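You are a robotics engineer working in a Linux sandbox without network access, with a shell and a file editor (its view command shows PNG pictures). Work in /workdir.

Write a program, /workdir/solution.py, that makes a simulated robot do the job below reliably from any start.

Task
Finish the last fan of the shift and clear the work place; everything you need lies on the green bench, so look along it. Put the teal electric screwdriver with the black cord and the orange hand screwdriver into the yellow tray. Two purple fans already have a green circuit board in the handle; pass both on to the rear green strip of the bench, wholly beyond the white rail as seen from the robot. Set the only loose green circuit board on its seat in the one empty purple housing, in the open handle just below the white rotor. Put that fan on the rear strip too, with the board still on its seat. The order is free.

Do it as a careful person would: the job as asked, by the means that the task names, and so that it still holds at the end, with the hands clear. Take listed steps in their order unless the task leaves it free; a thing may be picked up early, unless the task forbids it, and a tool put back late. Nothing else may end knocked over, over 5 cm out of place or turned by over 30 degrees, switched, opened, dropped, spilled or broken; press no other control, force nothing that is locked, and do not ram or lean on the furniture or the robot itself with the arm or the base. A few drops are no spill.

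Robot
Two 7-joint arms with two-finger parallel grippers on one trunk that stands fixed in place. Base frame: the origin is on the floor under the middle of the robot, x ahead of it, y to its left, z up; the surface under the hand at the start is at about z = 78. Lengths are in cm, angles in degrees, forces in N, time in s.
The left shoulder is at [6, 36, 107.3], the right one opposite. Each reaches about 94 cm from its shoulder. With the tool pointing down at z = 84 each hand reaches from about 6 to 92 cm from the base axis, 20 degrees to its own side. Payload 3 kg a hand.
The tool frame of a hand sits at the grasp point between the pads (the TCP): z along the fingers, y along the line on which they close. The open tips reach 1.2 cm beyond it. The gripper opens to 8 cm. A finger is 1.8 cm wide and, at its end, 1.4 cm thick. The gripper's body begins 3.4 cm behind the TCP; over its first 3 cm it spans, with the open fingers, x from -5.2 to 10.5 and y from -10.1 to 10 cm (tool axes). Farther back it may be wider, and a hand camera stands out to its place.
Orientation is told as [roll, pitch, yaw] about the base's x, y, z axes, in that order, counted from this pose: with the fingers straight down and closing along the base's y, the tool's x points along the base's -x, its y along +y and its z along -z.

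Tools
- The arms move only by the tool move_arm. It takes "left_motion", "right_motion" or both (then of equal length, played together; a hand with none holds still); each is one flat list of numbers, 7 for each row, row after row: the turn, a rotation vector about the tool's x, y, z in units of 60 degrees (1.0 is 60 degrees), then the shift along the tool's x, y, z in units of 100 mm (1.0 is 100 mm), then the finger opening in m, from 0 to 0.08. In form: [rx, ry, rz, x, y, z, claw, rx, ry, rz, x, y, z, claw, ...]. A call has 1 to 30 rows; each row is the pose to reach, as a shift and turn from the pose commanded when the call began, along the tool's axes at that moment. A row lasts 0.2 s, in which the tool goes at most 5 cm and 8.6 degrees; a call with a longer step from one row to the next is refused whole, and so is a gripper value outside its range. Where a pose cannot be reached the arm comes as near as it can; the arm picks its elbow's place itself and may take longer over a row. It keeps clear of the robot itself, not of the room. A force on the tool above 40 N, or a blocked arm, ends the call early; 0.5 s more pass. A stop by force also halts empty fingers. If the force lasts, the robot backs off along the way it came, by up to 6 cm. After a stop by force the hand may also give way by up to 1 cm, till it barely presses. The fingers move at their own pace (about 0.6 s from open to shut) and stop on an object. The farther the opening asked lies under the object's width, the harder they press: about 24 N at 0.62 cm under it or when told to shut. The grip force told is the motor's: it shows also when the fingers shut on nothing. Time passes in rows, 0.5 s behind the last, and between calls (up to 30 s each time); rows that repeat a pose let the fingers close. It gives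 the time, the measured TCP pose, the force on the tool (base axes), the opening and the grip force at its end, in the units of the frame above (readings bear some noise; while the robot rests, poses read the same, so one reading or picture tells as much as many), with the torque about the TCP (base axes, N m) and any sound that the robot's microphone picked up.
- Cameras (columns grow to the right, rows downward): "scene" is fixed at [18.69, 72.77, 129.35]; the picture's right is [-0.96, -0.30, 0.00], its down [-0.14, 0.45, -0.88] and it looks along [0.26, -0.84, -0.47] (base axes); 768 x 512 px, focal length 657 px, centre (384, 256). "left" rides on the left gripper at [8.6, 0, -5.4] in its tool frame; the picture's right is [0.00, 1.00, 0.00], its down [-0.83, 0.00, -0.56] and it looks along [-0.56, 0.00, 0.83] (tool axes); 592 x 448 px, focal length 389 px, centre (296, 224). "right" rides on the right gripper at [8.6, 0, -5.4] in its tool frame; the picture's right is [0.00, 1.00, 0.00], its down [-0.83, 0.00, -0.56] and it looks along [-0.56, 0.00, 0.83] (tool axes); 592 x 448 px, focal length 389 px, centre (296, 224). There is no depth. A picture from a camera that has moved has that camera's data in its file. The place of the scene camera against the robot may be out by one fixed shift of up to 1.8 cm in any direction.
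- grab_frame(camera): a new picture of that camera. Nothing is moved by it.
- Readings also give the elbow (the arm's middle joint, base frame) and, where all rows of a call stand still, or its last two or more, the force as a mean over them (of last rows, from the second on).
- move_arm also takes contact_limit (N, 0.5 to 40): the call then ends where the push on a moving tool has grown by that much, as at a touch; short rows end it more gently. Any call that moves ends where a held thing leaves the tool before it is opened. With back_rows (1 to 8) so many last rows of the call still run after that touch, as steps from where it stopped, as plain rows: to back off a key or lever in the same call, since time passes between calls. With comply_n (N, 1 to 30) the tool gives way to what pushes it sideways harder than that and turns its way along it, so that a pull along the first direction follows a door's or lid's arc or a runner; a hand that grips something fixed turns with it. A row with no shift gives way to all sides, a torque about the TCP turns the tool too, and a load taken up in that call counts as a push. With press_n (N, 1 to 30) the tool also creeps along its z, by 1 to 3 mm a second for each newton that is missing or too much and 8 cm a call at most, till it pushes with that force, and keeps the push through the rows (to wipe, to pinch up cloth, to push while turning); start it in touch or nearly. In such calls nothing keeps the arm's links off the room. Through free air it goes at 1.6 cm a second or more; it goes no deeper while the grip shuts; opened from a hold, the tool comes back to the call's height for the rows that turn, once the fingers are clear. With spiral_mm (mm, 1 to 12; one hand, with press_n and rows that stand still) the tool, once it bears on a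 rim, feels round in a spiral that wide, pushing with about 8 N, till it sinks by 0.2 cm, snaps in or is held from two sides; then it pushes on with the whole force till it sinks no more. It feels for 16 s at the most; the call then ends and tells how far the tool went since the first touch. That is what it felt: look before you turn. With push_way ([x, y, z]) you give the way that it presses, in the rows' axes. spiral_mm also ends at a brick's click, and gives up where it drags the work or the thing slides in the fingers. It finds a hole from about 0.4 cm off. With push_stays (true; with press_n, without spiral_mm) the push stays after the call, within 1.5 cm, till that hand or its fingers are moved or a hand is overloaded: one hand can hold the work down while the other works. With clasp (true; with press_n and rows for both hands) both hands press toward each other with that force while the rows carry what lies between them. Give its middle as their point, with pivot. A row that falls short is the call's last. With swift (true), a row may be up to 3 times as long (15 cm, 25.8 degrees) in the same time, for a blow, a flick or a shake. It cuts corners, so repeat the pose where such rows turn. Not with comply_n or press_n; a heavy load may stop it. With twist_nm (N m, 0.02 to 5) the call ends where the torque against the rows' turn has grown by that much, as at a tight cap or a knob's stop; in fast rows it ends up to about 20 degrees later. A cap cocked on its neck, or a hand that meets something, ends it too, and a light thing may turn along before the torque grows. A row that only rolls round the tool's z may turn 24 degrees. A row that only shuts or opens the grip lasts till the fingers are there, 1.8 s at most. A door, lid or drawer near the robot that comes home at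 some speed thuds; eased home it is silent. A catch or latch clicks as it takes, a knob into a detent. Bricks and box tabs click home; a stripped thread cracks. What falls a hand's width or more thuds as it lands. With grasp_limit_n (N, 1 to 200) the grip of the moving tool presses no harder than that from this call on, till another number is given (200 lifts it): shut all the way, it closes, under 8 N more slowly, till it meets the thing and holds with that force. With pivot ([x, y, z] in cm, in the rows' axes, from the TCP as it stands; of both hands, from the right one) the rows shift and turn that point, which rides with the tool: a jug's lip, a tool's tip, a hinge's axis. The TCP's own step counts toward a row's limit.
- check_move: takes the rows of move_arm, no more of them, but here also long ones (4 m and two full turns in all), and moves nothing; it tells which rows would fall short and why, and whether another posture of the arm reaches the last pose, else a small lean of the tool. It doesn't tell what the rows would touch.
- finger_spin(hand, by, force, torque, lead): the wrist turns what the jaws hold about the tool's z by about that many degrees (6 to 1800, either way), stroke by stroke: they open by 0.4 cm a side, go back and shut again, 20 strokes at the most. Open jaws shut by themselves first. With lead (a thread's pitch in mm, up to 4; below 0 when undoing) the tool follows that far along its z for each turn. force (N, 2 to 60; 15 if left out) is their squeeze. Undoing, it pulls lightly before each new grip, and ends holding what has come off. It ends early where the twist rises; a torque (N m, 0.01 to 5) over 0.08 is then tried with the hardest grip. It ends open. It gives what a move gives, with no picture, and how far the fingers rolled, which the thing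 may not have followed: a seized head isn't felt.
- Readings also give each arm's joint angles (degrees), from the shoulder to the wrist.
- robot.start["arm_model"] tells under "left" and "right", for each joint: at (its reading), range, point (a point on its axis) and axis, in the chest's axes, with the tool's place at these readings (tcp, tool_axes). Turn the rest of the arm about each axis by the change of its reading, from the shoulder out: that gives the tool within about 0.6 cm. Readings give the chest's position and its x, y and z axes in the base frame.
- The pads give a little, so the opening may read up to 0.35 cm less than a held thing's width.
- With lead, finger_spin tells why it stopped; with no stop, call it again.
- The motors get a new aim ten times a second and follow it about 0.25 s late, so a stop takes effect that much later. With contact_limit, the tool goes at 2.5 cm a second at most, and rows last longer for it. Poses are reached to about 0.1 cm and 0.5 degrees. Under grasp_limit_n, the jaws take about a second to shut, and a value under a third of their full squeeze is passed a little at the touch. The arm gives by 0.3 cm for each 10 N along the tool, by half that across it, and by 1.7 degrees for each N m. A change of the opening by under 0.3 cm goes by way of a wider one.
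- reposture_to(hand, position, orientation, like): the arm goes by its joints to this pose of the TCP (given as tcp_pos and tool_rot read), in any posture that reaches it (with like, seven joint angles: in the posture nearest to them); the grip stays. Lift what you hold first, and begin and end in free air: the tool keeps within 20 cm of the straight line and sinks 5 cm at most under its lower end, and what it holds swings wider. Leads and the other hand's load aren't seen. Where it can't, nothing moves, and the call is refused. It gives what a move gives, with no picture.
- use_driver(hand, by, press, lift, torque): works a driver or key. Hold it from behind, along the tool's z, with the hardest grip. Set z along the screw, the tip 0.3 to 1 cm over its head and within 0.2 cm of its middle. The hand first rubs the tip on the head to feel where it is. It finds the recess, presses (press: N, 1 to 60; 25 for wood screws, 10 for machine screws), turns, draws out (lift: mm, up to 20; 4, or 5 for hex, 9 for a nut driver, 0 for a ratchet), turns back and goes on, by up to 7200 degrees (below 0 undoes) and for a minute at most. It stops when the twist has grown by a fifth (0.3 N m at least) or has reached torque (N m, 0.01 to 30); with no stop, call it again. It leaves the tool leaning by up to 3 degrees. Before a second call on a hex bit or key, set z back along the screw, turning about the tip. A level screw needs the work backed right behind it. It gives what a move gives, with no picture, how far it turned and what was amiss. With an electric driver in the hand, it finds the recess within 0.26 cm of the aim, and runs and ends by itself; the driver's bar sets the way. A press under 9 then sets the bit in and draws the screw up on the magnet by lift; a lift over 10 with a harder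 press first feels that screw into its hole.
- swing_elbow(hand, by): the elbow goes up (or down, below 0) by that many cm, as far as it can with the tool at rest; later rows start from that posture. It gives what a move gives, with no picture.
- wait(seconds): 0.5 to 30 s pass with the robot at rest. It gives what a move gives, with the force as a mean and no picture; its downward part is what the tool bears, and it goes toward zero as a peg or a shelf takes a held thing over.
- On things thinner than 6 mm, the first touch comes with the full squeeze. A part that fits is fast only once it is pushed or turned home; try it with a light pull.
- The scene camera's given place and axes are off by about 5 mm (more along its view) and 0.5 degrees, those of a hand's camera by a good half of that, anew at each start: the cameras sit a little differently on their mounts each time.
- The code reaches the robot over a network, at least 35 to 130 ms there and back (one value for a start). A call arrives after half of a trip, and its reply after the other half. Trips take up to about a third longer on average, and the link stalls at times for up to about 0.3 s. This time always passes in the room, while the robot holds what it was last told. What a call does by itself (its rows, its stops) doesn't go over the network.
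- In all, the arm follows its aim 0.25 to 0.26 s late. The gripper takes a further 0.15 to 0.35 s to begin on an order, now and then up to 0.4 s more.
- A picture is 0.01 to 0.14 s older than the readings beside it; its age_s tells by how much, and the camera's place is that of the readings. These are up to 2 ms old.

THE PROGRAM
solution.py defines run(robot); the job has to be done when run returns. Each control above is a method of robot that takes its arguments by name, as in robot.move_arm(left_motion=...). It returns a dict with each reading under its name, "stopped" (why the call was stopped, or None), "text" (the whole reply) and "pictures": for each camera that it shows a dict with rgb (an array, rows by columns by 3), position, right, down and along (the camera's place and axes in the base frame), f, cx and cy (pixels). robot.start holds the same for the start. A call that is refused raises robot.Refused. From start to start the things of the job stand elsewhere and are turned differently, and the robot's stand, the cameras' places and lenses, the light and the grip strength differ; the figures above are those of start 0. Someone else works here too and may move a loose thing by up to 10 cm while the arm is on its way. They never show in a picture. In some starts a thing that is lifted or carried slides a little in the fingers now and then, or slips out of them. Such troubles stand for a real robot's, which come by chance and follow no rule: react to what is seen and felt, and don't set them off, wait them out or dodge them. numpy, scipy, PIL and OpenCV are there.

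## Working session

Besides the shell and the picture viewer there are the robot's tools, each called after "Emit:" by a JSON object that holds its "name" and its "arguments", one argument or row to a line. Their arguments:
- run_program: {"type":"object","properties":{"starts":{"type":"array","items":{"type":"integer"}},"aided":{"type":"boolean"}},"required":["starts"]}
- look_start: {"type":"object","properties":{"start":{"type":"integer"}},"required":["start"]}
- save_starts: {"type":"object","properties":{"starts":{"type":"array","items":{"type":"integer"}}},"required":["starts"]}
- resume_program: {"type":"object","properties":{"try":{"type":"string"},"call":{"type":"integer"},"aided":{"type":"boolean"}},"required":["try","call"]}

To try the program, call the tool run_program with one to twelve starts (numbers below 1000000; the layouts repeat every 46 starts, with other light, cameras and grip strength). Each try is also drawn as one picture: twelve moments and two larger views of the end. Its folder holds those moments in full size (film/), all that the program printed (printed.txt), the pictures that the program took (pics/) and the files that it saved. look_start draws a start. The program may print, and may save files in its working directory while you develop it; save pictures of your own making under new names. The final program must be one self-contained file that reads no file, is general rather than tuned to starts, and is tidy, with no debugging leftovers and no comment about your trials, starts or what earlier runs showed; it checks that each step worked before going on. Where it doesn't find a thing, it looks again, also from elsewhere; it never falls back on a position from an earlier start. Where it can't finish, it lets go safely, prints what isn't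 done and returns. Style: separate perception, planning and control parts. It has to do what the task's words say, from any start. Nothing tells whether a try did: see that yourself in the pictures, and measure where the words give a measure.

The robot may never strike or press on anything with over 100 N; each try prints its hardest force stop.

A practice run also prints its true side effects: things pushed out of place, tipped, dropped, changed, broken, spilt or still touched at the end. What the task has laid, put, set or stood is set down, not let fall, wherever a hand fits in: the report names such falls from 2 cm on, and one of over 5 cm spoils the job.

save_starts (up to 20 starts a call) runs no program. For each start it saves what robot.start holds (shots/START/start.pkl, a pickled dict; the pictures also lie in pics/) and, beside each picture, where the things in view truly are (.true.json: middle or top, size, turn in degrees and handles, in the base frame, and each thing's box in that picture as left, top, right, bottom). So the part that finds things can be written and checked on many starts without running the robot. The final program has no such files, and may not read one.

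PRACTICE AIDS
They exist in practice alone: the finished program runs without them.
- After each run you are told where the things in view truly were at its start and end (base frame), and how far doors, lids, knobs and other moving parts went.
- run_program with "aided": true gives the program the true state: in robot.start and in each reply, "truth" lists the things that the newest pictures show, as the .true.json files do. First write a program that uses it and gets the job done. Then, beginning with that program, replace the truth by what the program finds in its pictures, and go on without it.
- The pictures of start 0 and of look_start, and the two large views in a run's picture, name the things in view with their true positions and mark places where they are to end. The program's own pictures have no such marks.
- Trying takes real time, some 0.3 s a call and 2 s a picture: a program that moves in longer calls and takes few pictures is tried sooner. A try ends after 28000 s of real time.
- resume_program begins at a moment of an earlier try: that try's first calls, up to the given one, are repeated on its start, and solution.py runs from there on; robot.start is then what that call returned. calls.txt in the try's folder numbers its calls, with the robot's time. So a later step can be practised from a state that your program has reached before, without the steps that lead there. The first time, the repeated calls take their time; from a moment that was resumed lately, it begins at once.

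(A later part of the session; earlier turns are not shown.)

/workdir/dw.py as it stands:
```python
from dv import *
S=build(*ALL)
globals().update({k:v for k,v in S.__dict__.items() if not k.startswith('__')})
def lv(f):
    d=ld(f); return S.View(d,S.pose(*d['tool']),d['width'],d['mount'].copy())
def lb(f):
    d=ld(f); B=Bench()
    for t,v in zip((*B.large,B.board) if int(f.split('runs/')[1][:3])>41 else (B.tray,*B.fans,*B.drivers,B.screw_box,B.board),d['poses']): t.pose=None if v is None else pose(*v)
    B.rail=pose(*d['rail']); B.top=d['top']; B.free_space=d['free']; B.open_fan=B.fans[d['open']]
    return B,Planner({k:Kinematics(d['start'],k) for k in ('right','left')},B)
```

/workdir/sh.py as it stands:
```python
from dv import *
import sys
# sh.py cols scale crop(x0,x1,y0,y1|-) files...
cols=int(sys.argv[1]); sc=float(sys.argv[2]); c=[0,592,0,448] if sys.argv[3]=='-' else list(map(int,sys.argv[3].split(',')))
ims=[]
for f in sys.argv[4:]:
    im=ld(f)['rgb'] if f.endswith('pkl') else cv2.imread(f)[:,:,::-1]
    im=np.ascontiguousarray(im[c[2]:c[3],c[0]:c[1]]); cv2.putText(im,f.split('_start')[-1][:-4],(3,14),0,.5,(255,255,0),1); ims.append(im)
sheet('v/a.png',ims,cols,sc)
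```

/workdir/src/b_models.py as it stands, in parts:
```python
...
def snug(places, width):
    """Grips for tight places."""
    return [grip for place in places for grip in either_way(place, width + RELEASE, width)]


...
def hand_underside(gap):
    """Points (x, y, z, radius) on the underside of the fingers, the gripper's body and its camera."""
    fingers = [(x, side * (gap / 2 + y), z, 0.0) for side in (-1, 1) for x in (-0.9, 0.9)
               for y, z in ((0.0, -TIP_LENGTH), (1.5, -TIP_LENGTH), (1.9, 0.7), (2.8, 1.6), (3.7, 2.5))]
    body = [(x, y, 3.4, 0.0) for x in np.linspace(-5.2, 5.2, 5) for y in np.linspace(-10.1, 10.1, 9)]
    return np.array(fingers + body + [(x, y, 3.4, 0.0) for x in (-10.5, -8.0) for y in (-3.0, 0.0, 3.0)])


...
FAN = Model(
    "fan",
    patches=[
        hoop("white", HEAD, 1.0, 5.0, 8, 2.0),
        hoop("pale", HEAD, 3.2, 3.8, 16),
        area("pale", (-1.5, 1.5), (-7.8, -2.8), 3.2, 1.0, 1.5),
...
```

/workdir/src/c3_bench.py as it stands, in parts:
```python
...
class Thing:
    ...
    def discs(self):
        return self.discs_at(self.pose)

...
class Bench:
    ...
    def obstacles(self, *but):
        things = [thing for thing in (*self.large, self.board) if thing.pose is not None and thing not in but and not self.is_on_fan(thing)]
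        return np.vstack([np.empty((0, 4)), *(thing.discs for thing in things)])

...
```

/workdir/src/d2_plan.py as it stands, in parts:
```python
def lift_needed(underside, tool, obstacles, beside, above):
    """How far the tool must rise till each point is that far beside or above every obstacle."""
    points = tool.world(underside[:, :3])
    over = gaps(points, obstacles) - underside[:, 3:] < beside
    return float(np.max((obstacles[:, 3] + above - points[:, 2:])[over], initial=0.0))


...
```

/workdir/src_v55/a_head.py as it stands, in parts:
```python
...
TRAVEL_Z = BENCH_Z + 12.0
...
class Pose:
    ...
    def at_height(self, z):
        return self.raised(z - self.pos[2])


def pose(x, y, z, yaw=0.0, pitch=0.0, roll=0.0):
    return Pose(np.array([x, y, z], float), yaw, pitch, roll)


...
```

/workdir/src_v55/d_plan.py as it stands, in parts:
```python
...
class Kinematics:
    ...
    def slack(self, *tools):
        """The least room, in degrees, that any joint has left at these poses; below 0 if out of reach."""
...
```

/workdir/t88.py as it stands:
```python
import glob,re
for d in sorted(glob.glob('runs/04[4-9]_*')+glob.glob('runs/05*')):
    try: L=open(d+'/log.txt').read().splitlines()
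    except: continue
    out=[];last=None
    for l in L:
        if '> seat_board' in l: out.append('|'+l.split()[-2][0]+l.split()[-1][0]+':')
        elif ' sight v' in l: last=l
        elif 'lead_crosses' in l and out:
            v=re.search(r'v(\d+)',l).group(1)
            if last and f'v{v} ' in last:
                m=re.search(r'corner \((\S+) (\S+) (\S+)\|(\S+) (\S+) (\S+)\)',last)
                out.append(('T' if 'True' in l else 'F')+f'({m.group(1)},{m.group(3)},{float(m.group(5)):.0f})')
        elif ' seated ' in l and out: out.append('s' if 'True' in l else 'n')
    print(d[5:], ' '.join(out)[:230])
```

```bash
cd /workdir; sed -n 205,216p src/b_models.py; grep -n "^PAST_TABS" -B1 src/b_models.py; python - <<'E'
from dw import *
B,P=lb('runs/055_start163/b21.pkl')
f=B.open_fan; ob=B.obstacles(f)
for k,gs in enumerate(FAN.grips):
    for g in gs:
        t=f.pose@g.pose
        l=lift_needed(hand_underside(g.opening),t,ob,.3,.3)
        s=[P.reaches[s].slack(t,t.at_height(max(t.pos[2],TRAVEL_Z))) for s in ('left','right')]
        if max(s)>-12: print(k,np.round(g.pose.values,1),'lift %.1f'%l,np.round(s,1))
print(TRAVEL_Z)
E
```

```text
    far_margin=0.07,
    least_support=0.52,
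    grips=(either_way(pose(0.0, -4.6, 3.0, 90.0), 6.2, 4.2),
           snug([pose(0.0, y, 3.0, 90.0) for y in (-4.6, -6.3)], 4.2),
           snug([pose(*HEAD, 3.0, yaw) for yaw in PAST_TABS], 7.1),
           *(snug([pose(*HEAD, 3.3, yaw, lean) for yaw in PAST_TABS], 7.1) + snug([pose(0.0, -4.6, 3.1, 90.0, -lean)], 4.2)
             for lean in (10.0, 14.0, 18.0, 22.0, 26.0))),
    levels=(0.0, RAIL_TOP),
)

# The board's frame is in the middle of its plate's upper face, with x towards the USB socket.
RINGS = ((-0.31, 1.006), (0.395, -1.004))
158-POSTS = ((-0.139, 0.249), (0.562, -1.767))
159:PAST_TABS = (56.0, 64.0, 116.0, 124.0)  # the hand's yaws at which the fingers meet the head between its tabs and its neck
2 [   0.     4.8    3.  -124.    -0.     0. ] lift 1.5 [ -3.5 -90. ]
2 [   0.     4.8    3.  -116.    -0.     0. ] lift 1.5 [ -3.5 -90. ]
2 [  0.    4.8   3.  -64.   -0.    0. ] lift 1.5 [ -3.5 -90. ]
2 [  0.    4.8   3.  116.   -0.    0. ] lift 1.5 [ -3.5 -90. ]
2 [  0.    4.8   3.  -56.   -0.    0. ] lift 1.5 [ -3.5 -90. ]
2 [  0.    4.8   3.  124.   -0.    0. ] lift 1.5 [ -3.5 -90. ]
3 [   0.     4.8    3.3 -124.   -10.     0. ] lift 1.3 [ 14.4 -90. ]
3 [   0.     4.8    3.3 -116.   -10.     0. ] lift 1.3 [ 16.1 -90. ]
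3 [  0.    4.8   3.3 -64.  -10.    0. ] lift 1.3 [ 19.2 -90. ]
3 [  0.    4.8   3.3 116.   10.    0. ] lift 1.3 [ 19.2 -90. ]
3 [  0.    4.8   3.3 -56.  -10.    0. ] lift 1.3 [ 18.4 -90. ]
3 [  0.    4.8   3.3 124.   10.    0. ] lift 1.3 [ 18.4 -90. ]
4 [   0.     4.8    3.3 -124.   -14.     0. ] lift 1.4 [ 18.6 -90. ]
4 [   0.     4.8    3.3 -116.   -14.     0. ] lift 1.4 [ 20.7 -90. ]
4 [  0.    4.8   3.3 -64.  -14.    0. ] lift 1.4 [ 24.5 -90. ]
4 [  0.    4.8   3.3 116.   14.    0. ] lift 1.4 [ 24.5 -90. ]
4 [  0.    4.8   3.3 -56.  -14.    0. ] lift 1.4 [ 23.5 -90. ]
4 [  0.    4.8   3.3 124.   14.    0. ] lift 1.4 [ 23.5 -90. ]
5 [   0.     4.8    3.3 -124.   -18.     0. ] lift 1.4 [ 22. -90.]
5 [ 0.   4.8  3.3 56.  18.   0. ] lift 1.4 [-10.4 -90. ]
5 [   0.     4.8    3.3 -116.   -18.     0. ] lift 1.4 [ 24.4 -90. ]
5 [  0.    4.8   3.3 -64.  -18.    0. ] lift 1.4 [ 28.8 -90. ]
5 [  0.    4.8   3.3 116.   18.    0. ] lift 1.4 [ 28.8 -90. ]
5 [  0.    4.8   3.3 -56.  -18.    0. ] lift 1.4 [ 27.7 -90. ]
5 [  0.    4.8   3.3 124.   18.    0. ] lift 1.4 [ 27.7 -90. ]
6 [   0.     4.8    3.3 -124.   -22.     0. ] lift 1.4 [ 24.7 -90. ]
6 [ 0.   4.8  3.3 56.  22.   0. ] lift 1.4 [ -5.1 -90. ]
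6 [   0.     4.8    3.3 -116.   -22.     0. ] lift 1.4 [ 27.4 -90. ]
6 [  0.    4.8   3.3 -64.  -22.    0. ] lift 1.4 [ 32.5 -90. ]
6 [  0.    4.8   3.3 116.   22.    0. ] lift 1.4 [ 32.5 -90. ]
6 [  0.    4.8   3.3 -56.  -22.    0. ] lift 1.4 [ 31.1 -13. ]
6 [  0.    4.8   3.3 124.   22.    0. ] lift 1.4 [ 31.1 -13. ]
7 [   0.     4.8    3.3 -124.   -26.     0. ] lift 1.5 [ 26.9 -90. ]
7 [ 0.   4.8  3.3 56.  26.   0. ] lift 1.5 [ -3.4 -90. ]
7 [   0.     4.8    3.3 -116.   -26.     0. ] lift 1.5 [ 29.7 -90. ]
7 [  0.    4.8   3.3 -64.  -26.    0. ] lift 1.5 [33.4 -8.6]
7 [  0.    4.8   3.3 116.   26.    0. ] lift 1.5 [33.4 -8.6]
7 [  0.    4.8   3.3 -56.  -26.    0. ] lift 1.5 [33.1 -0.8]
7 [  0.    4.8   3.3 124.   26.    0. ] lift 1.5 [33.1 -0.8]
90.0
```

```bash
cd /workdir; python - <<'E'
from dw import *
B,P=lb('runs/055_start163/b21.pkl')
f=B.open_fan; ob=B.obstacles(f)
for y in (-3.2,-4.6):
  for lean in (10,14,18,22,26):
    for g in snug([pose(0,y,3.1,90,lean)],4.2):
        t=f.pose@g.pose
        l=lift_needed(hand_underside(g.opening),t,ob,.3,.3)
        own=lift_needed(hand_underside(g.opening),t,f.discs[:1],.3,.3)
        s=[P.reaches[s].slack(t,t.at_height(max(t.pos[2],TRAVEL_Z))) for s in ('left','right')]
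        print(np.round(g.pose.values,1),'lift %.1f own %.1f'%(l,own),np.round(s,1))
E
grep -n "^def hand_underside" -A16 src/*.py | cut -c1-190
```

```text
[  0.   -3.2   3.1 -90.  -10.    0. ] lift 0.0 own 1.1 [-90. -90.]
[ 0.  -3.2  3.1 90.  10.   0. ] lift 0.0 own 0.2 [-90. -90.]
[  0.   -3.2   3.1 -90.  -14.    0. ] lift 0.0 own 1.8 [-90. -90.]
[ 0.  -3.2  3.1 90.  14.   0. ] lift 0.0 own 0.6 [-90. -90.]
[  0.   -3.2   3.1 -90.  -18.    0. ] lift 0.2 own 2.6 [-90. -90.]
[ 0.  -3.2  3.1 90.  18.   0. ] lift 0.0 own 1.0 [-90. -90.]
[  0.   -3.2   3.1 -90.  -22.    0. ] lift 1.0 own 3.4 [-90. -90.]
[ 0.  -3.2  3.1 90.  22.   0. ] lift 0.0 own 1.4 [-90. -90.]
[  0.   -3.2   3.1 -90.  -26.    0. ] lift 1.7 own 4.1 [-11.6 -90. ]
[ 0.  -3.2  3.1 90.  26.   0. ] lift 0.0 own 1.8 [-11.6 -90. ]
[  0.   -4.6   3.1 -90.  -10.    0. ] lift 0.0 own 1.1 [-90. -90.]
[ 0.  -4.6  3.1 90.  10.   0. ] lift 0.0 own 0.2 [-90. -90.]
[  0.   -4.6   3.1 -90.  -14.    0. ] lift 0.0 own 1.8 [-90. -90.]
[ 0.  -4.6  3.1 90.  14.   0. ] lift 0.0 own 0.6 [-90. -90.]
[  0.   -4.6   3.1 -90.  -18.    0. ] lift 0.2 own 2.6 [-90. -90.]
[ 0.  -4.6  3.1 90.  18.   0. ] lift 0.0 own 1.0 [-90. -90.]
[  0.   -4.6   3.1 -90.  -22.    0. ] lift 1.0 own 3.4 [-90. -90.]
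[ 0.  -4.6  3.1 90.  22.   0. ] lift 0.0 own 1.4 [-90. -90.]
[  0.   -4.6   3.1 -90.  -26.    0. ] lift 1.7 own 4.1 [-90. -90.]
[ 0.  -4.6  3.1 90.  26.   0. ] lift 0.0 own 1.8 [-90. -90.]
src/b_models.py:137:def hand_underside(gap):
src/b_models.py-138-    """Points (x, y, z, radius) on the underside of the fingers, the gripper's body and its camera."""
src/b_models.py-139-    fingers = [(x, side * (gap / 2 + y), z, 0.0) for side in (-1, 1) for x in (-0.9, 0.9)
src/b_models.py-140-               for y, z in ((0.0, -TIP_LENGTH), (1.5, -TIP_LENGTH), (1.9, 0.7), (2.8, 1.6), (3.7, 2.5))]
src/b_models.py-141-    body = [(x, y, 3.4, 0.0) for x in np.linspace(-5.2, 5.2, 5) for y in np.linspace(-10.1, 10.1, 9)]
src/b_models.py-142-    return np.array(fingers + body + [(x, y, 3.4, 0.0) for x in (-10.5, -8.0) for y in (-3.0, 0.0, 3.0)])
src/b_models.py-143-
src/b_models.py-144-
src/b_models.py-145-def finger_edges(gap):
src/b_models.py-146-    """In the frame NEAR_FACE: each finger's tip and back against the bench, and the seam between it and its pad."""
src/b_models.py-147-    edges = []
src/b_models.py-148-    for side in (-1, 1):
src/b_models.py-149-        tip = [(-0.99, side * (gap / 2 + y)) for y in (0.8, 0.2)][::side]
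src/b_models.py-150-        seam = [(z, side * (gap / 2 + 0.97)) for z in (-0.6, 0.45)][::side]
src/b_models.py-151-        back = [(z, side * (gap / 2 + 1.48)) for z in (0.45, -0.6)][::side]
src/b_models.py-152-        edges += line("ungreen", *tip, 0.78, 0.04) + line("light", *seam, 0.9, 0.08) + line("ungreen", *back, 0.9, 0.1)
src/b_models.py-153-    return edges
```

Emit:
{"name": "run_program", "arguments": {
  "starts": [87,79,242,77,133,125,126,128,129,131]
}}

```text
start 87: the program ran to its end; ended at 731 s after 372 calls; force stops 0; side effects: none; picture: runs/056_start87/film.png
truly, at the start (base frame, cm): electric screwdriver middle [29.7, -26.0, 79.9], turned 7.0 degrees; yellow tray middle [51.2, -43.1, 80.0], turned -4.0 degrees; hand screwdriver middle [37.0, 18.0, 79.5], turned -123.0 degrees; right finished fan housing middle [63.0, 18.7, 81.3], turned -93.0 degrees; rear bench strip top [84.0, 1.0, 78.0], turned -90.0 degrees; left finished fan housing middle [63.0, 28.0, 81.3], turned -96.0 degrees; circuit board middle [56.7, -18.8, 78.4], turned 180.0 degrees; current fan board seat top [56.8, 2.3, 80.8], turned 59.0 degrees; current fan housing middle [56.1, 2.4, 80.5], turned 59.0 degrees; current fan rotor middle [51.9, 4.9, 82.0], turned to 0.0 degrees (shut 0.0, open 360.0); wide display plug middle [58.3, 18.7, 81.6], turned 57.0 degrees; display lead middle [61.3, 18.0, 82.4]; motor lead middle [62.2, 20.5, 82.6]; fitted circuit board middle [62.3, 18.5, 82.1], turned -93.0 degrees; narrow motor plug middle [60.6, 21.5, 81.5], turned -93.0 degrees; display lead middle [57.9, 2.4, 81.6]
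truly, at the end (base frame, cm): electric screwdriver middle [50.0, -45.4, 80.6], turned 24.0 degrees; yellow tray middle [51.4, -43.2, 80.0], turned -3.0 degrees; hand screwdriver middle [56.8, -40.3, 79.8], turned -75.0 degrees; right finished fan housing middle [81.5, 18.2, 80.5], turned -90.0 degrees; rear bench strip top [84.0, 1.0, 78.0], turned -90.0 degrees; left finished fan housing middle [81.5, 32.1, 80.5], turned -90.0 degrees; circuit board middle [79.8, -8.2, 81.2], turned 31.0 degrees; current fan board seat top [79.8, -8.2, 80.8], turned 31.0 degrees; current fan housing middle [79.3, -7.8, 80.5], turned 31.0 degrees; screwdriver plug middle [57.6, -71.0, 86.5], turned -90.0 degrees; screwdriver cord middle [39.3, -63.7, 79.2]; start lever middle [46.6, -43.8, 80.4], turned to -0.0 degrees (shut 0.0, open 8.0); torque ring middle [46.3, -36.3, 79.8], turned to 45.0 degrees (shut 0.0, open 180.0); screwdriver bit middle [45.1, -33.6, 79.5], turned to -0.0 degrees (shut 0.0, open 360.0)
truly, parts that move: current fan rotor turns from 0 (shut) to 360 (open) degrees: 0 at the start, -0.4 to 3.3 on the way, 3.1 at the end; voltage knob turns from 0 (shut) to 240 (open) degrees: 0 at the start, 0 to 0 on the way, 0 at the end; tester switch turns from 0 (shut) to 24 (open) degrees: -0 at the start, -0 to -0 on the way, -0 at the end; left finished fan rotor turns from 0 (shut) to 360 (open) degrees: -0 at the start, -0 to 0.2 on the way, 0.2 at the end; right finished fan rotor turns from 0 (shut) to 360 (open) degrees: -0 at the start, -0 to 0.2 on the way, 0.2 at the end; start lever turns from 0 (shut) to 8 (open) degrees: -0 at the start, -0 to -0 on the way, -0 at the end; direction switch slides from 0 (shut) to 14 (open) mm: 0 at the start, 0 to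 0 on the way, 0 at the end; screwdriver bit turns from 0 (shut) to 360 (open) degrees: -0 at the start, -0 to -0 on the way, -0 at the end
All done.

start 79: the program ran to its end; ended at 653 s after 330 calls; force stops 0; side effects: none; picture: runs/056_start79/film.png
truly, at the start (base frame, cm): electric screwdriver middle [34.8, -20.9, 79.9], turned 7.0 degrees; yellow tray middle [57.5, -37.8, 80.0], turned -7.0 degrees; hand screwdriver middle [42.1, 22.1, 79.5], turned 44.0 degrees; right finished fan housing middle [68.0, 23.7, 81.3], turned -93.0 degrees; rear bench strip top [89.0, 6.0, 78.0], turned -90.0 degrees; left finished fan housing middle [68.0, 33.0, 81.3], turned -96.0 degrees; circuit board middle [58.4, 15.7, 78.4], turned -90.0 degrees; current fan board seat top [48.4, 7.1, 80.8], turned -91.0 degrees; current fan housing middle [49.1, 7.4, 80.5], turned -91.0 degrees; display lead middle [67.0, 31.3, 82.6]; motor lead middle [66.4, 33.7, 82.4]; motor lead middle [67.2, 25.5, 82.6]; narrow motor plug middle [63.4, 33.6, 81.6], turned 4.0 degrees; fitted circuit board middle [67.3, 32.8, 82.1], turned -96.0 degrees; wide display plug middle [65.3, 30.7, 81.5], turned -96.0 degrees; display lead middle [66.3, 23.0, 82.4]
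truly, at the end (base frame, cm): electric screwdriver middle [55.9, -39.7, 80.6], turned 19.0 degrees; yellow tray middle [57.5, -37.8, 80.0], turned -7.0 degrees; hand screwdriver middle [63.0, -36.1, 79.8], turned -81.0 degrees; right finished fan housing middle [86.5, 23.9, 80.5], turned -90.0 degrees; left finished fan housing middle [86.3, 36.3, 80.5], turned -90.0 degrees; circuit board middle [85.7, 11.8, 81.2], turned -90.0 degrees; current fan board seat top [85.6, 11.8, 80.8], turned -90.0 degrees; current fan housing middle [86.3, 12.1, 80.5], turned -90.0 degrees; screwdriver plug middle [62.6, -66.0, 86.5], turned -90.0 degrees; screwdriver cord middle [48.5, -62.9, 79.2]; start lever middle [52.8, -37.8, 80.4], turned to -0.0 degrees (shut 0.0, open 8.0); direction switch middle [59.5, -40.8, 80.8], slid to 0.0 (shut 0.0, open 1.4); torque ring middle [53.2, -30.3, 79.8], turned to 45.0 degrees (shut 0.0, open 180.0)
truly, parts that move: voltage knob turns from 0 (shut) to 240 (open) degrees: 0 at the start, 0 to 0 on the way, 0 at the end; tester switch turns from 0 (shut) to 24 (open) degrees: -0 at the start, -0 to -0 on the way, -0 at the end; current fan rotor turns from 0 (shut) to 360 (open) degrees: 0 at the start, 0 to 3.6 on the way, 3.6 at the end; screwdriver bit turns from 0 (shut) to 360 (open) degrees: -0 at the start, -0 to -0 on the way, 0 at the end; start lever turns from 0 (shut) to 8 (open) degrees: -0 at the start, -0 to -0 on the way, -0 at the end; direction switch slides from 0 (shut) to 14 (open) mm: 0 at the start, 0 to 0 on the way, 0 at the end; torque ring turns from 0 (shut) to 180 (open) degrees: 45 at the start, 45 to 45 on the way, 45 at the end; right finished fan rotor turns from 0 (shut) to 360 (open) degrees: -0 at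 the start, -0 to 0.2 on the way, 0.2 at the end
All done.

start 242: the program ran to its end; ended at 917 s after 398 calls; force stops 0; side effects: none; picture: runs/056_start242/film.png
truly, at the start (base frame, cm): electric screwdriver middle [24.7, -20.9, 79.9], turned 7.0 degrees; yellow tray middle [45.5, -37.3, 80.0], turned -93.0 degrees; hand screwdriver middle [29.5, 23.0, 79.5], turned 128.0 degrees; right finished fan housing middle [58.0, 23.7, 81.3], turned -93.0 degrees; rear bench strip top [79.0, 6.0, 78.0], turned -90.0 degrees; left finished fan housing middle [58.0, 33.0, 81.3], turned -96.0 degrees; circuit board middle [51.6, -11.9, 78.4], turned -173.0 degrees; current fan board seat top [29.0, 7.2, 80.8], turned -88.0 degrees; current fan housing middle [29.7, 7.6, 80.5], turned -88.0 degrees; motor lead middle [56.5, 33.7, 82.4]; display lead middle [57.0, 31.2, 82.6]; left finished fan rotor middle [62.8, 32.5, 82.8], turned to -0.0 degrees (shut 0.0, open 360.0); fitted circuit board middle [57.3, 32.8, 82.1], turned -96.0 degrees; narrow motor plug middle [53.4, 33.6, 81.6], turned 4.0 degrees; wide display plug middle [55.3, 30.6, 81.5], turned -96.0 degrees; motor lead middle [57.2, 25.5, 82.6]
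truly, at the end (base frame, cm): electric screwdriver middle [47.4, -37.5, 80.1], turned 66.0 degrees; yellow tray middle [46.1, -38.6, 80.0], turned -90.0 degrees; hand screwdriver middle [43.4, -43.5, 79.7], turned -14.0 degrees; right finished fan housing middle [76.6, 23.9, 80.5], turned -91.0 degrees; rear bench strip top [79.0, 6.0, 78.0], turned -90.0 degrees; left finished fan housing middle [76.7, 36.0, 80.5], turned -90.0 degrees; circuit board middle [75.5, 5.5, 81.2], turned -59.0 degrees; current fan board seat top [75.5, 5.4, 80.8], turned -60.0 degrees; current fan housing middle [75.9, 6.0, 80.5], turned -60.0 degrees; screwdriver plug middle [52.6, -66.0, 86.5], turned -90.0 degrees; screwdriver cord middle [36.1, -52.5, 79.7]; start lever middle [43.9, -38.6, 80.1], turned to -0.0 degrees (shut 0.0, open 8.0); direction switch middle [50.6, -35.7, 80.1], slid to 0.0 (shut 0.0, open 1.4); torque ring middle [38.6, -33.2, 80.1], turned to 45.0 degrees (shut 0.0, open 180.0); screwdriver bit middle [35.8, -32.0, 80.1], turned to -0.0 degrees (shut 0.0, open 360.0)
truly, parts that move: left finished fan rotor turns from 0 (shut) to 360 (open) degrees: -0 at the start, -0 to 0.3 on the way, 0.3 at the end; current fan rotor turns from 0 (shut) to 360 (open) degrees: 0 at the start, -0.8 to 1.2 on the way, -0.2 at the end; right finished fan rotor turns from 0 (shut) to 360 (open) degrees: -0 at the start, -0 to 0.2 on the way, 0.2 at the end; direction switch slides from 0 (shut) to 14 (open) mm: 0 at the start, 0 to 0 on the way, 0 at the end; torque ring turns from 0 (shut) to 180 (open) degrees: 45 at the start, 45 to 45 on the way, 45 at the end; screwdriver bit turns from 0 (shut) to 360 (open) degrees: -0 at the start, -0 to -0 on the way, -0 at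 the end; start lever turns from 0 (shut) to 8 (open) degrees: -0 at the start, -0 to -0 on the way, -0 at the end
last fan onto the rear strip: the fingers met 4.8 cm instead of 4.2 cm
All done.

start 77: the program ran to its end; ended at 669 s after 302 calls; force stops 0; side effects: none; picture: runs/056_start77/film.png
truly, at the start (base frame, cm): electric screwdriver middle [29.7, -16.0, 79.9], turned 7.0 degrees; yellow tray middle [50.8, -29.7, 80.0], turned -91.0 degrees; hand screwdriver middle [31.1, 30.9, 79.5], turned 132.0 degrees; right finished fan housing middle [63.0, 28.7, 81.3], turned -93.0 degrees; rear bench strip top [84.0, 11.0, 78.0], turned -90.0 degrees; left finished fan housing middle [63.0, 38.0, 81.3], turned -96.0 degrees; circuit board middle [55.8, 19.1, 78.4], turned -50.0 degrees; current fan board seat top [35.2, 11.3, 80.8], turned 75.0 degrees; current fan housing middle [34.5, 11.2, 80.5], turned 75.0 degrees; screw tray middle [43.2, -4.9, 79.5], turned -100.0 degrees; wide display plug middle [58.3, 28.7, 81.6], turned 57.0 degrees; motor lead middle [62.2, 30.5, 82.6]; display lead middle [61.3, 28.0, 82.4]; display lead middle [62.0, 36.2, 82.6]; narrow motor plug middle [58.4, 38.6, 81.6], turned 4.0 degrees; narrow motor plug middle [60.6, 31.5, 81.5], turned -93.0 degrees
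truly, at the end (base frame, cm): electric screwdriver middle [52.5, -28.8, 80.1], turned 64.0 degrees; yellow tray middle [50.8, -29.7, 80.0], turned -91.0 degrees; hand screwdriver middle [47.6, -34.9, 79.7], turned -16.0 degrees; right finished fan housing middle [81.1, 28.0, 80.5], turned -90.0 degrees; left finished fan housing middle [80.9, 42.1, 80.5], turned -89.0 degrees; screwdriver plug middle [57.6, -61.0, 86.5], turned -90.0 degrees; screwdriver cord middle [49.8, -53.6, 79.4]; start lever middle [48.9, -29.7, 80.1], turned to -0.0 degrees (shut 0.0, open 8.0)
truly, parts that move: current fan rotor turns from 0 (shut) to 360 (open) degrees: 0 at the start, -0.4 to 1.9 on the way, 1.9 at the end; screwdriver bit turns from 0 (shut) to 360 (open) degrees: -0 at the start, -0 to -0 on the way, 0 at the end; right finished fan rotor turns from 0 (shut) to 360 (open) degrees: -0 at the start, -0 to 0.2 on the way, 0.2 at the end; direction switch slides from 0 (shut) to 14 (open) mm: 0 at the start, 0 to 0 on the way, 0 at the end; torque ring turns from 0 (shut) to 180 (open) degrees: 45 at the start, 45 to 45 on the way, 45 at the end; start lever turns from 0 (shut) to 8 (open) degrees: -0 at the start, -0 to -0 on the way, -0 at the end; left finished fan rotor turns from 0 (shut) to 360 (open) degrees: -0 at the start, -0.3 to -0 on the way, -0.3 at the end
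hand screwdriver into the tray: the held thing left the fingers
All done.

start 133: the program ran to its end; ended at 747 s after 331 calls; force stops 0; side effects: none; picture: runs/056_start133/film.png
truly, at the start (base frame, cm): electric screwdriver middle [29.7, -26.0, 79.9], turned 7.0 degrees; yellow tray middle [51.2, -43.1, 80.0], turned -4.0 degrees; hand screwdriver middle [37.0, 18.0, 79.5], turned -123.0 degrees; right finished fan housing middle [63.0, 18.7, 81.3], turned -93.0 degrees; rear bench strip top [84.0, 1.0, 78.0], turned -90.0 degrees; left finished fan housing middle [63.0, 28.0, 81.3], turned -96.0 degrees; circuit board middle [56.7, -18.8, 78.4], turned 180.0 degrees; current fan board seat top [56.8, 2.3, 80.8], turned 59.0 degrees; current fan housing middle [56.1, 2.4, 80.5], turned 59.0 degrees; display lead middle [62.0, 26.2, 82.6]; motor lead middle [62.2, 20.5, 82.6]; motor lead middle [61.5, 28.7, 82.4]; narrow motor plug middle [58.4, 28.6, 81.6], turned 4.0 degrees; display lead middle [61.3, 18.0, 82.4]; wide display plug middle [60.3, 25.6, 81.5], turned -96.0 degrees; fitted circuit board middle [62.3, 27.7, 82.1], turned -96.0 degrees
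truly, at the end (base frame, cm): electric screwdriver middle [50.0, -45.4, 80.7], turned 22.0 degrees; yellow tray middle [51.4, -43.2, 80.0], turned -3.0 degrees; hand screwdriver middle [56.7, -40.7, 79.8], turned -77.0 degrees; right finished fan housing middle [81.6, 18.0, 80.5], turned -90.0 degrees; rear bench strip top [84.0, 1.0, 78.0], turned -90.0 degrees; left finished fan housing middle [81.7, 29.9, 80.5], turned -90.0 degrees; circuit board middle [78.9, 3.2, 81.2], turned -30.0 degrees; current fan board seat top [78.9, 3.1, 80.8], turned -30.0 degrees; current fan housing middle [79.0, 3.8, 80.5], turned -30.0 degrees; screwdriver plug middle [57.6, -71.0, 86.5], turned -90.0 degrees; screwdriver cord middle [39.1, -63.7, 79.2]; start lever middle [46.7, -43.7, 80.4], turned to -0.0 degrees (shut 0.0, open 8.0); direction switch middle [53.6, -46.3, 80.9], slid to 0.0 (shut 0.0, open 1.4); torque ring middle [46.7, -36.2, 79.8], turned to 45.1 degrees (shut 0.0, open 180.0); screwdriver bit middle [45.5, -33.4, 79.5], turned to -0.0 degrees (shut 0.0, open 360.0)
truly, parts that move: voltage knob turns from 0 (shut) to 240 (open) degrees: 0 at the start, 0 to 0 on the way, 0 at the end; tester switch turns from 0 (shut) to 24 (open) degrees: -0 at the start, -0 to -0 on the way, -0 at the end; current fan rotor turns from 0 (shut) to 360 (open) degrees: 0 at the start, 0 to 3 on the way, 1.3 at the end; left finished fan rotor turns from 0 (shut) to 360 (open) degrees: -0 at the start, -0 to -0 on the way, -0 at the end; right finished fan rotor turns from 0 (shut) to 360 (open) degrees: -0 at the start, -0.1 to -0 on the way, -0.1 at the end; direction switch slides from 0 (shut) to 14 (open) mm: 0 at the start, 0 to 0 on the way, 0 at the end; start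 lever turns from 0 (shut) to 8 (open) degrees: -0 at the start, -0 to -0 on the way, -0 at the end; screwdriver bit turns from 0 (shut) to 360 (open) degrees: -0 at the start, -0 to -0 on the way, -0 at the end
last fan onto the rear strip: the fingers met 4.9 cm instead of 4.2 cm
last fan onto the rear strip: the fingers met 4.9 cm instead of 4.2 cm
All done.

start 125: the program ran to its end; ended at 921 s after 515 calls; force stops 0; side effects: none; picture: runs/056_start125/film.png
truly, at the start (base frame, cm): electric screwdriver middle [34.7, -21.0, 79.9], turned 7.0 degrees; yellow tray middle [57.5, -37.8, 80.0], turned -7.0 degrees; hand screwdriver middle [42.1, 22.1, 79.5], turned 44.0 degrees; right finished fan housing middle [68.0, 23.7, 81.3], turned -93.0 degrees; rear bench strip top [89.0, 6.0, 78.0], turned -90.0 degrees; left finished fan housing middle [68.0, 33.0, 81.3], turned -96.0 degrees; circuit board middle [58.4, 15.7, 78.4], turned -90.0 degrees; current fan board seat top [48.4, 7.1, 80.8], turned -91.0 degrees; current fan housing middle [49.1, 7.4, 80.5], turned -91.0 degrees; display lead middle [67.0, 31.2, 82.6]; motor lead middle [67.2, 25.5, 82.6]; display lead middle [66.3, 23.0, 82.4]; wide display plug middle [63.3, 23.7, 81.6], turned 57.0 degrees; motor lead middle [66.5, 33.7, 82.4]; narrow motor plug middle [63.4, 33.6, 81.6], turned 4.0 degrees; wide display plug middle [65.3, 30.6, 81.5], turned -96.0 degrees
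truly, at the end (base frame, cm): electric screwdriver middle [56.1, -39.5, 80.6], turned 19.0 degrees; yellow tray middle [57.5, -37.8, 80.0], turned -7.0 degrees; hand screwdriver middle [63.0, -35.8, 79.8], turned -80.0 degrees; right finished fan housing middle [86.4, 24.0, 80.5], turned -90.0 degrees; left finished fan housing middle [86.6, 36.0, 80.5], turned -90.0 degrees; circuit board middle [85.3, 12.4, 81.2], turned -119.0 degrees; current fan board seat top [85.3, 12.4, 80.8], turned -120.0 degrees; current fan housing middle [86.0, 12.4, 80.5], turned -120.0 degrees; screwdriver plug middle [62.6, -66.0, 86.5], turned -90.0 degrees; screwdriver cord middle [48.6, -62.9, 79.2]; start lever middle [52.9, -37.7, 80.4], turned to -0.0 degrees (shut 0.0, open 8.0); direction switch middle [59.6, -40.7, 80.8], slid to 0.0 (shut 0.0, open 1.4); torque ring middle [53.3, -30.2, 79.8], turned to 45.0 degrees (shut 0.0, open 180.0)
truly, parts that move: voltage knob turns from 0 (shut) to 240 (open) degrees: 0 at the start, 0 to 0 on the way, 0 at the end; tester switch turns from 0 (shut) to 24 (open) degrees: -0 at the start, -0 to -0 on the way, -0 at the end; current fan rotor turns from 0 (shut) to 360 (open) degrees: 0 at the start, -0.3 to 5.2 on the way, 5.2 at the end; screwdriver bit turns from 0 (shut) to 360 (open) degrees: -0 at the start, -0 to -0 on the way, 0 at the end; right finished fan rotor turns from 0 (shut) to 360 (open) degrees: -0 at the start, -0 to 0.3 on the way, 0.3 at the end; start lever turns from 0 (shut) to 8 (open) degrees: -0 at the start, -0 to -0 on the way, -0 at the end; direction switch slides from 0 (shut) to 14 (open) mm: 0 at the start, 0 to 0 on the way, 0 at the end; torque ring turns from 0 (shut) to 180 (open) degrees: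 45 at the start, 45 to 45 on the way, 45 at the end
board onto its seat: the views of the board do not agree
board onto its seat: the held thing left the fingers
hand screwdriver into the tray: the held thing left the fingers
hand screwdriver into the tray: the held thing left the fingers
All done.

start 126: the program ran to its end; ended at 786 s after 411 calls; force stops 0; side effects: none; picture: runs/056_start126/film.png
truly, at the start (base frame, cm): electric screwdriver middle [34.7, -16.0, 79.9], turned 7.0 degrees; yellow tray middle [55.8, -29.7, 80.0], turned -91.0 degrees; hand screwdriver middle [55.9, 40.6, 79.5], turned 91.0 degrees; right finished fan housing middle [68.0, 28.7, 81.3], turned -93.0 degrees; rear bench strip top [89.0, 11.0, 78.0], turned -90.0 degrees; left finished fan housing middle [68.0, 38.0, 81.3], turned -96.0 degrees; circuit board middle [62.7, -5.2, 78.4], turned -82.0 degrees; current fan board seat top [54.4, 16.0, 80.8], turned 114.0 degrees; current fan housing middle [53.9, 15.5, 80.5], turned 114.0 degrees; torque ring middle [34.0, -6.2, 79.9], turned to 45.0 degrees (shut 0.0, open 180.0); screwdriver bit middle [33.6, -3.2, 79.9], turned to -0.0 degrees (shut 0.0, open 360.0); screw tray middle [48.2, -4.9, 79.5], turned -100.0 degrees; direction switch middle [38.0, -17.9, 79.9], slid to 0.0 (shut 0.0, open 1.4); current fan rotor middle [49.5, 13.5, 82.0], turned to 0.0 degrees (shut 0.0, open 360.0); narrow motor plug middle [63.4, 38.6, 81.6], turned 4.0 degrees; motor lead middle [66.5, 38.7, 82.4]
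truly, at the end (base frame, cm): electric screwdriver middle [57.3, -28.5, 80.1], turned 65.0 degrees; yellow tray middle [55.8, -29.7, 80.0], turned -91.0 degrees; hand screwdriver middle [53.2, -35.0, 79.0], turned -14.0 degrees; right finished fan housing middle [86.5, 28.2, 80.5], turned -90.0 degrees; rear bench strip top [89.0, 11.0, 78.0], turned -90.0 degrees; left finished fan housing middle [86.4, 42.2, 80.5], turned -90.0 degrees; circuit board middle [81.4, 14.6, 81.2], turned -180.0 degrees; current fan board seat top [81.4, 14.6, 80.8], turned -180.0 degrees; current fan housing middle [81.7, 14.0, 80.5], turned -180.0 degrees; screwdriver plug middle [62.6, -61.0, 86.5], turned -90.0 degrees; screwdriver cord middle [55.0, -53.4, 79.4]; start lever middle [53.8, -29.5, 80.1], turned to -0.0 degrees (shut 0.0, open 8.0)
truly, parts that move: torque ring turns from 0 (shut) to 180 (open) degrees: 45 at the start, 45 to 45 on the way, 45 at the end; screwdriver bit turns from 0 (shut) to 360 (open) degrees: -0 at the start, -0 to -0 on the way, -0 at the end; direction switch slides from 0 (shut) to 14 (open) mm: 0 at the start, 0 to 0 on the way, -0 at the end; current fan rotor turns from 0 (shut) to 360 (open) degrees: 0 at the start, -0.3 to 3.2 on the way, 2.9 at the end; voltage knob turns from 0 (shut) to 240 (open) degrees: 0 at the start, 0 to 0 on the way, 0 at the end; right finished fan rotor turns from 0 (shut) to 360 (open) degrees: -0 at the start, -0.2 to -0 on the way, -0.2 at the end; start lever turns from 0 (shut) to 8 (open) degrees: -0 at the start, -0 to -0 on the way, -0 at the end; left finished fan rotor turns from 0 (shut) to 360 (open) degrees: -0 at the start, -0.2 to -0 on the way, -0.2 at the end
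hand screwdriver into the tray: the hand screwdriver is no longer where it was
All done.

start 128: the program ran to its end; ended at 644 s after 301 calls; force stops 0; side effects: none; picture: runs/056_start128/film.png
truly, at the start (base frame, cm): electric screwdriver middle [24.7, -20.9, 79.9], turned 7.0 degrees; yellow tray middle [48.6, -34.0, 80.0], turned -9.0 degrees; hand screwdriver middle [24.3, 23.2, 79.5], turned 86.0 degrees; right finished fan housing middle [58.0, 23.7, 81.3], turned -93.0 degrees; rear bench strip top [79.0, 6.0, 78.0], turned -90.0 degrees; left finished fan housing middle [58.0, 33.0, 81.3], turned -96.0 degrees; circuit board middle [43.2, 14.0, 78.4], turned -33.0 degrees; current fan board seat top [32.1, 4.7, 80.8], turned -89.0 degrees; current fan housing middle [32.8, 5.0, 80.5], turned -89.0 degrees; left finished fan rotor middle [62.8, 32.5, 82.8], turned to -0.0 degrees (shut 0.0, open 360.0); display lead middle [57.0, 31.2, 82.6]; motor lead middle [56.5, 33.7, 82.4]; fitted circuit board middle [57.3, 32.8, 82.1], turned -96.0 degrees; motor lead middle [57.2, 25.5, 82.6]; right finished fan rotor middle [62.8, 23.5, 82.8], turned to -0.0 degrees (shut 0.0, open 360.0); wide display plug middle [55.3, 30.6, 81.5], turned -96.0 degrees
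truly, at the end (base frame, cm): electric screwdriver middle [47.7, -35.7, 80.6], turned 17.0 degrees; yellow tray middle [48.6, -34.0, 80.0], turned -9.0 degrees; hand screwdriver middle [54.2, -32.1, 79.8], turned -83.0 degrees; right finished fan housing middle [76.8, 19.9, 80.5], turned -90.0 degrees; rear bench strip top [79.0, 6.0, 78.0], turned -90.0 degrees; left finished fan housing middle [77.0, 32.1, 80.5], turned -90.0 degrees; circuit board middle [74.2, 5.4, 81.2], turned -29.0 degrees; current fan board seat top [74.2, 5.4, 80.8], turned -29.0 degrees; current fan housing middle [74.3, 6.1, 80.5], turned -29.0 degrees; screwdriver plug middle [52.6, -66.0, 86.5], turned -90.0 degrees; voltage knob middle [35.8, 69.7, 84.9], turned to 0.0 degrees (shut 0.0, open 240.0); screwdriver cord middle [39.3, -63.0, 79.2]; motor tester middle [35.5, 75.5, 81.0], turned -90.0 degrees; direction switch middle [51.2, -37.0, 80.8], slid to 0.0 (shut 0.0, open 1.4); start lever middle [44.6, -33.7, 80.4], turned to -0.0 degrees (shut 0.0, open 8.0); tester cord middle [49.3, 80.3, 79.0]
truly, parts that move: left finished fan rotor turns from 0 (shut) to 360 (open) degrees: -0 at the start, -0 to 0.2 on the way, 0.2 at the end; right finished fan rotor turns from 0 (shut) to 360 (open) degrees: -0 at the start, -0.2 to -0 on the way, -0.2 at the end; voltage knob turns from 0 (shut) to 240 (open) degrees: 0 at the start, 0 to 0 on the way, 0 at the end; current fan rotor turns from 0 (shut) to 360 (open) degrees: 0 at the start, -0.6 to 2.2 on the way, 2 at the end; direction switch slides from 0 (shut) to 14 (open) mm: 0 at the start, 0 to 0 on the way, 0 at the end; torque ring turns from 0 (shut) to 180 (open) degrees: 45 at the start, 45 to 45 on the way, 45 at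 the end; screwdriver bit turns from 0 (shut) to 360 (open) degrees: -0 at the start, -0 to -0 on the way, -0 at the end; start lever turns from 0 (shut) to 8 (open) degrees: -0 at the start, -0 to -0 on the way, -0 at the end
board onto its seat: the held thing left the fingers
All done.

start 129: the program ran to its end; ended at 711 s after 330 calls; force stops 0; side effects: none; picture: runs/056_start129/film.png
truly, at the start (base frame, cm): electric screwdriver middle [34.8, -25.9, 79.9], turned 7.0 degrees; yellow tray middle [54.4, -39.6, 80.0], turned -167.0 degrees; hand screwdriver middle [42.4, 17.0, 79.5], turned -68.0 degrees; right finished fan housing middle [68.0, 18.7, 81.3], turned -93.0 degrees; rear bench strip top [89.0, 1.0, 78.0], turned -90.0 degrees; left finished fan housing middle [68.0, 28.0, 81.3], turned -96.0 degrees; circuit board middle [53.1, 10.5, 78.4], turned -55.0 degrees; current fan board seat top [42.1, -0.3, 80.8], turned -89.0 degrees; current fan housing middle [42.8, 0.0, 80.5], turned -89.0 degrees; motor lead middle [66.4, 28.7, 82.4]; narrow motor plug middle [63.4, 28.6, 81.6], turned 4.0 degrees; display lead middle [67.0, 26.3, 82.6]; fitted circuit board middle [67.3, 27.8, 82.1], turned -96.0 degrees; wide display plug middle [65.3, 25.7, 81.5], turned -96.0 degrees; motor lead middle [67.2, 20.5, 82.6]; left finished fan rotor middle [72.8, 27.5, 82.8], turned to -0.0 degrees (shut 0.0, open 360.0)
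truly, at the end (base frame, cm): electric screwdriver middle [54.2, -41.8, 80.6], turned 39.0 degrees; yellow tray middle [54.4, -39.6, 80.0], turned -167.0 degrees; hand screwdriver middle [59.3, -35.7, 79.8], turned -62.0 degrees; right finished fan housing middle [86.5, 18.2, 80.5], turned -89.0 degrees; left finished fan housing middle [86.3, 31.9, 80.5], turned -90.0 degrees; circuit board middle [85.8, -14.3, 81.2], turned -89.0 degrees; current fan board seat top [85.8, -14.4, 80.8], turned -89.0 degrees; current fan housing middle [86.5, -14.0, 80.5], turned -89.0 degrees; screwdriver cord middle [45.5, -62.8, 79.2]; screwdriver plug middle [62.6, -71.0, 86.5], turned -90.0 degrees; start lever middle [50.6, -41.1, 80.4], turned to -0.0 degrees (shut 0.0, open 8.0); torque ring middle [48.3, -33.9, 79.8], turned to 45.0 degrees (shut 0.0, open 180.0); screwdriver bit middle [46.5, -31.6, 79.5], turned to -0.0 degrees (shut 0.0, open 360.0)
truly, parts that move: left finished fan rotor turns from 0 (shut) to 360 (open) degrees: -0 at the start, -0 to 0.2 on the way, 0.2 at the end; voltage knob turns from 0 (shut) to 240 (open) degrees: 0 at the start, 0 to 0 on the way, 0 at the end; tester switch turns from 0 (shut) to 24 (open) degrees: -0 at the start, -0 to -0 on the way, -0 at the end; current fan rotor turns from 0 (shut) to 360 (open) degrees: 0 at the start, 0 to 3.5 on the way, 3.2 at the end; start lever turns from 0 (shut) to 8 (open) degrees: -0 at the start, -0 to -0 on the way, -0 at the end; direction switch slides from 0 (shut) to 14 (open) mm: 0 at the start, 0 to 0 on the way, 0 at the end; screwdriver bit turns from 0 (shut) to 360 (open) degrees: -0 at the start, -0 to -0 on the way, -0 at the end; torque ring turns from 0 (shut) to 180 (open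) degrees: 45 at the start, 45 to 45 on the way, 45 at the end
electric screwdriver into the tray: the electric screwdriver is no longer where it was
All done.

start 131: the program ran to its end; ended at 709 s after 294 calls; force stops 0; side effects: none; picture: runs/056_start131/film.png
truly, at the start (base frame, cm): electric screwdriver middle [29.7, -21.0, 79.9], turned 7.0 degrees; yellow tray middle [47.7, -38.2, 80.1], turned 6.0 degrees; hand screwdriver middle [35.5, 27.9, 79.5], turned 5.0 degrees; right finished fan housing middle [63.0, 23.7, 81.3], turned -93.0 degrees; rear bench strip top [84.0, 6.0, 78.0], turned -90.0 degrees; left finished fan housing middle [63.0, 33.0, 81.3], turned -96.0 degrees; circuit board middle [50.0, -0.3, 78.4], turned -64.0 degrees; current fan board seat top [37.9, 5.4, 80.8], turned -9.0 degrees; current fan housing middle [37.7, 6.1, 80.5], turned -9.0 degrees; wide display plug middle [58.3, 23.7, 81.6], turned 57.0 degrees; narrow motor plug middle [58.4, 33.6, 81.6], turned 4.0 degrees; display lead middle [62.0, 31.2, 82.6]; motor lead middle [62.2, 25.5, 82.6]; display lead middle [61.3, 23.0, 82.4]; wide display plug middle [60.3, 30.6, 81.5], turned -96.0 degrees; motor lead middle [61.5, 33.7, 82.4]
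truly, at the end (base frame, cm): electric screwdriver middle [46.9, -40.4, 80.6], turned 32.0 degrees; yellow tray middle [47.7, -38.2, 80.0], turned 6.0 degrees; hand screwdriver middle [52.6, -35.1, 79.8], turned -69.0 degrees; right finished fan housing middle [81.4, 24.0, 80.5], turned -91.0 degrees; rear bench strip top [84.0, 6.0, 78.0], turned -90.0 degrees; left finished fan housing middle [81.4, 36.1, 80.5], turned -89.0 degrees; circuit board middle [77.1, 5.3, 81.2], turned 0.0 degrees; current fan board seat top [77.1, 5.2, 80.8], turned 0.0 degrees; current fan housing middle [76.8, 5.9, 80.5], turned 0.0 degrees; voltage knob middle [40.8, 69.7, 84.9], turned to 0.0 degrees (shut 0.0, open 240.0); screwdriver plug middle [57.6, -66.0, 86.5], turned -90.0 degrees; screwdriver cord middle [40.0, -59.6, 79.2]; motor tester middle [40.5, 75.5, 81.0], turned -90.0 degrees; direction switch middle [50.6, -40.7, 80.8], slid to 0.0 (shut 0.0, open 1.4); start lever middle [43.4, -39.4, 80.4], turned to -0.0 degrees (shut 0.0, open 8.0); torque ring middle [42.0, -32.0, 79.8], turned to 45.0 degrees (shut 0.0, open 180.0)
truly, parts that move: voltage knob turns from 0 (shut) to 240 (open) degrees: 0 at the start, 0 to 0 on the way, 0 at the end; tester switch turns from 0 (shut) to 24 (open) degrees: -0 at the start, -0 to -0 on the way, -0 at the end; current fan rotor turns from 0 (shut) to 360 (open) degrees: 0 at the start, 0 to 1.8 on the way, 1.6 at the end; screwdriver bit turns from 0 (shut) to 360 (open) degrees: -0 at the start, -0 to -0 on the way, 0 at the end; right finished fan rotor turns from 0 (shut) to 360 (open) degrees: -0 at the start, -0 to 0.2 on the way, 0.2 at the end; left finished fan rotor turns from 0 (shut) to 360 (open) degrees: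 -0 at the start, -0.1 to -0 on the way, -0.1 at the end; direction switch slides from 0 (shut) to 14 (open) mm: 0 at the start, 0 to 0 on the way, 0 at the end; torque ring turns from 0 (shut) to 180 (open) degrees: 45 at the start, 45 to 45 on the way, 45 at the end
All done.
```

```bash
cd /workdir; ls runs | tail -12; python t88.py | grep ^056; cat fin.py; python fin.py 056 77 125 133 242; grep -h "TROUBLE" runs/056_*/log.txt | cut -c1-170
```

```text
055_start87
055_start89
056_start125
056_start126
056_start128
056_start129
056_start131
056_start133
056_start242
056_start77
056_start79
056_start87
056_start125 |rF: |rF: T(1.17,3.18,20) n n n n n n n n s s
056_start126 |rF: F(1.26,3.20,20) F(1.35,3.13,20) F(1.19,3.13,19) n n n s s s s s
056_start128 |rF: T(1.43,3.04,20) n s s
056_start129 |rF: T(1.40,3.18,19) s s s s s
056_start131 |rF: T(1.47,3.16,20) s s s s s
056_start133 |lF: T(1.30,3.12,20) s s s s s
056_start242 |rF: T(1.30,3.10,20) s s s s s s
056_start77 |rF: T(1.43,3.16,20) s s s s s
056_start79 |rF: F(1.15,3.20,19) F(1.36,3.24,16) T(1.38,3.10,19) s s s s s
056_start87 |lF: T(1.32,3.07,20) n n n n s s s s s
# fin.py RUN starts... : last board-on-fan view and last tray view of each start
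import sys,re,subprocess
run=sys.argv[1]; fs=[]
for s in sys.argv[2:]:
    d=f'runs/{run}_start{s}'; L=open(d+'/log.txt').read()
    b=re.findall(r'fit_tilted_board \[v(\d+) v(\d+) v(\d+)',L)[-1]; t=re.findall(r'confirm v(\d+) yellow',L)[-1]
    fs+=[f'{d}/v{b[0]}.pkl',f'{d}/v{t}.pkl']
    print(s,re.findall(r'seated \w+ \(.*\)',L)[-1],len(re.findall('TROUBLE',L)))
subprocess.run(['python','sh.py','4','0.6','-']+fs)
77 seated True (-0.06 -0.04 0.03|-0.2 1.5 0.4) 1
125 seated True (-0.05 0.03 0.01|0.4 -0.0 -0.5) 4
133 seated True (-0.04 0.04 0.03|0.2 0.7 0.3) 2
242 seated True (-0.02 0.04 0.03|0.2 0.5 0.3) 1
 377    TROUBLE Trouble the views of the board do not agree (57.92 16.38 84.47|140.3 -0.8 0.1) [36, 50, 12, 77, -11, 54, -90]
 502    TROUBLE Slipped the held thing left the fingers (59.42 10.38 81.26|62.4 5.7 0.1) [44, 50, -3, 81, 0, 55, -21]
1198    TROUBLE Slipped the held thing left the fingers (45.11 15.31 82.14|-151.1 0.0 0.0) [53, 36, 0, 105, 0, 38, -156]
1234    TROUBLE Slipped the held thing left the fingers (59.61 3.47 82.10|175.2 -0.1 -0.2) [27, 40, 10, 100, -10, 41, -133]
1018    TROUBLE Trouble the hand screwdriver is no longer where it was (55.93 34.99 84.90|-89.3 12.2 0.0) [-12, 16, 14, 136, -30, 33, -62]
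 590    TROUBLE Slipped the held thing left the fingers (29.96 6.67 82.80|133.8 -0.1 4.3) [20, 23, 38, 136, -24, 33, -57]
 822    TROUBLE Trouble the electric screwdriver is no longer where it was (34.70 -18.72 84.86|-83.1 -0.1 -0.3) [78, 31, -16, 112, 13, 39, -30]
 663    TROUBLE Trouble the fingers met 4.9 cm instead of 4.2 cm (59.32 -0.43 80.99|-36.8 0.0 0.1) [13, 40, 22, 105, -22, 39, 84]
 735    TROUBLE Trouble the fingers met 4.9 cm instead of 4.2 cm (59.16 -0.68 80.96|141.9 0.1 0.0) [-11, 53, 50, 103, -53, 51, -78]
 797    TROUBLE Trouble the fingers met 4.8 cm instead of 4.2 cm (25.24 3.14 81.02|22.8 0.2 -0.4) [33, 9, 23, 159, -15, 13, 93]
 846    TROUBLE Slipped the held thing left the fingers (39.45 23.35 82.29|120.3 -0.1 -0.1) [31, 48, 35, 94, -34, 49, -40]
```

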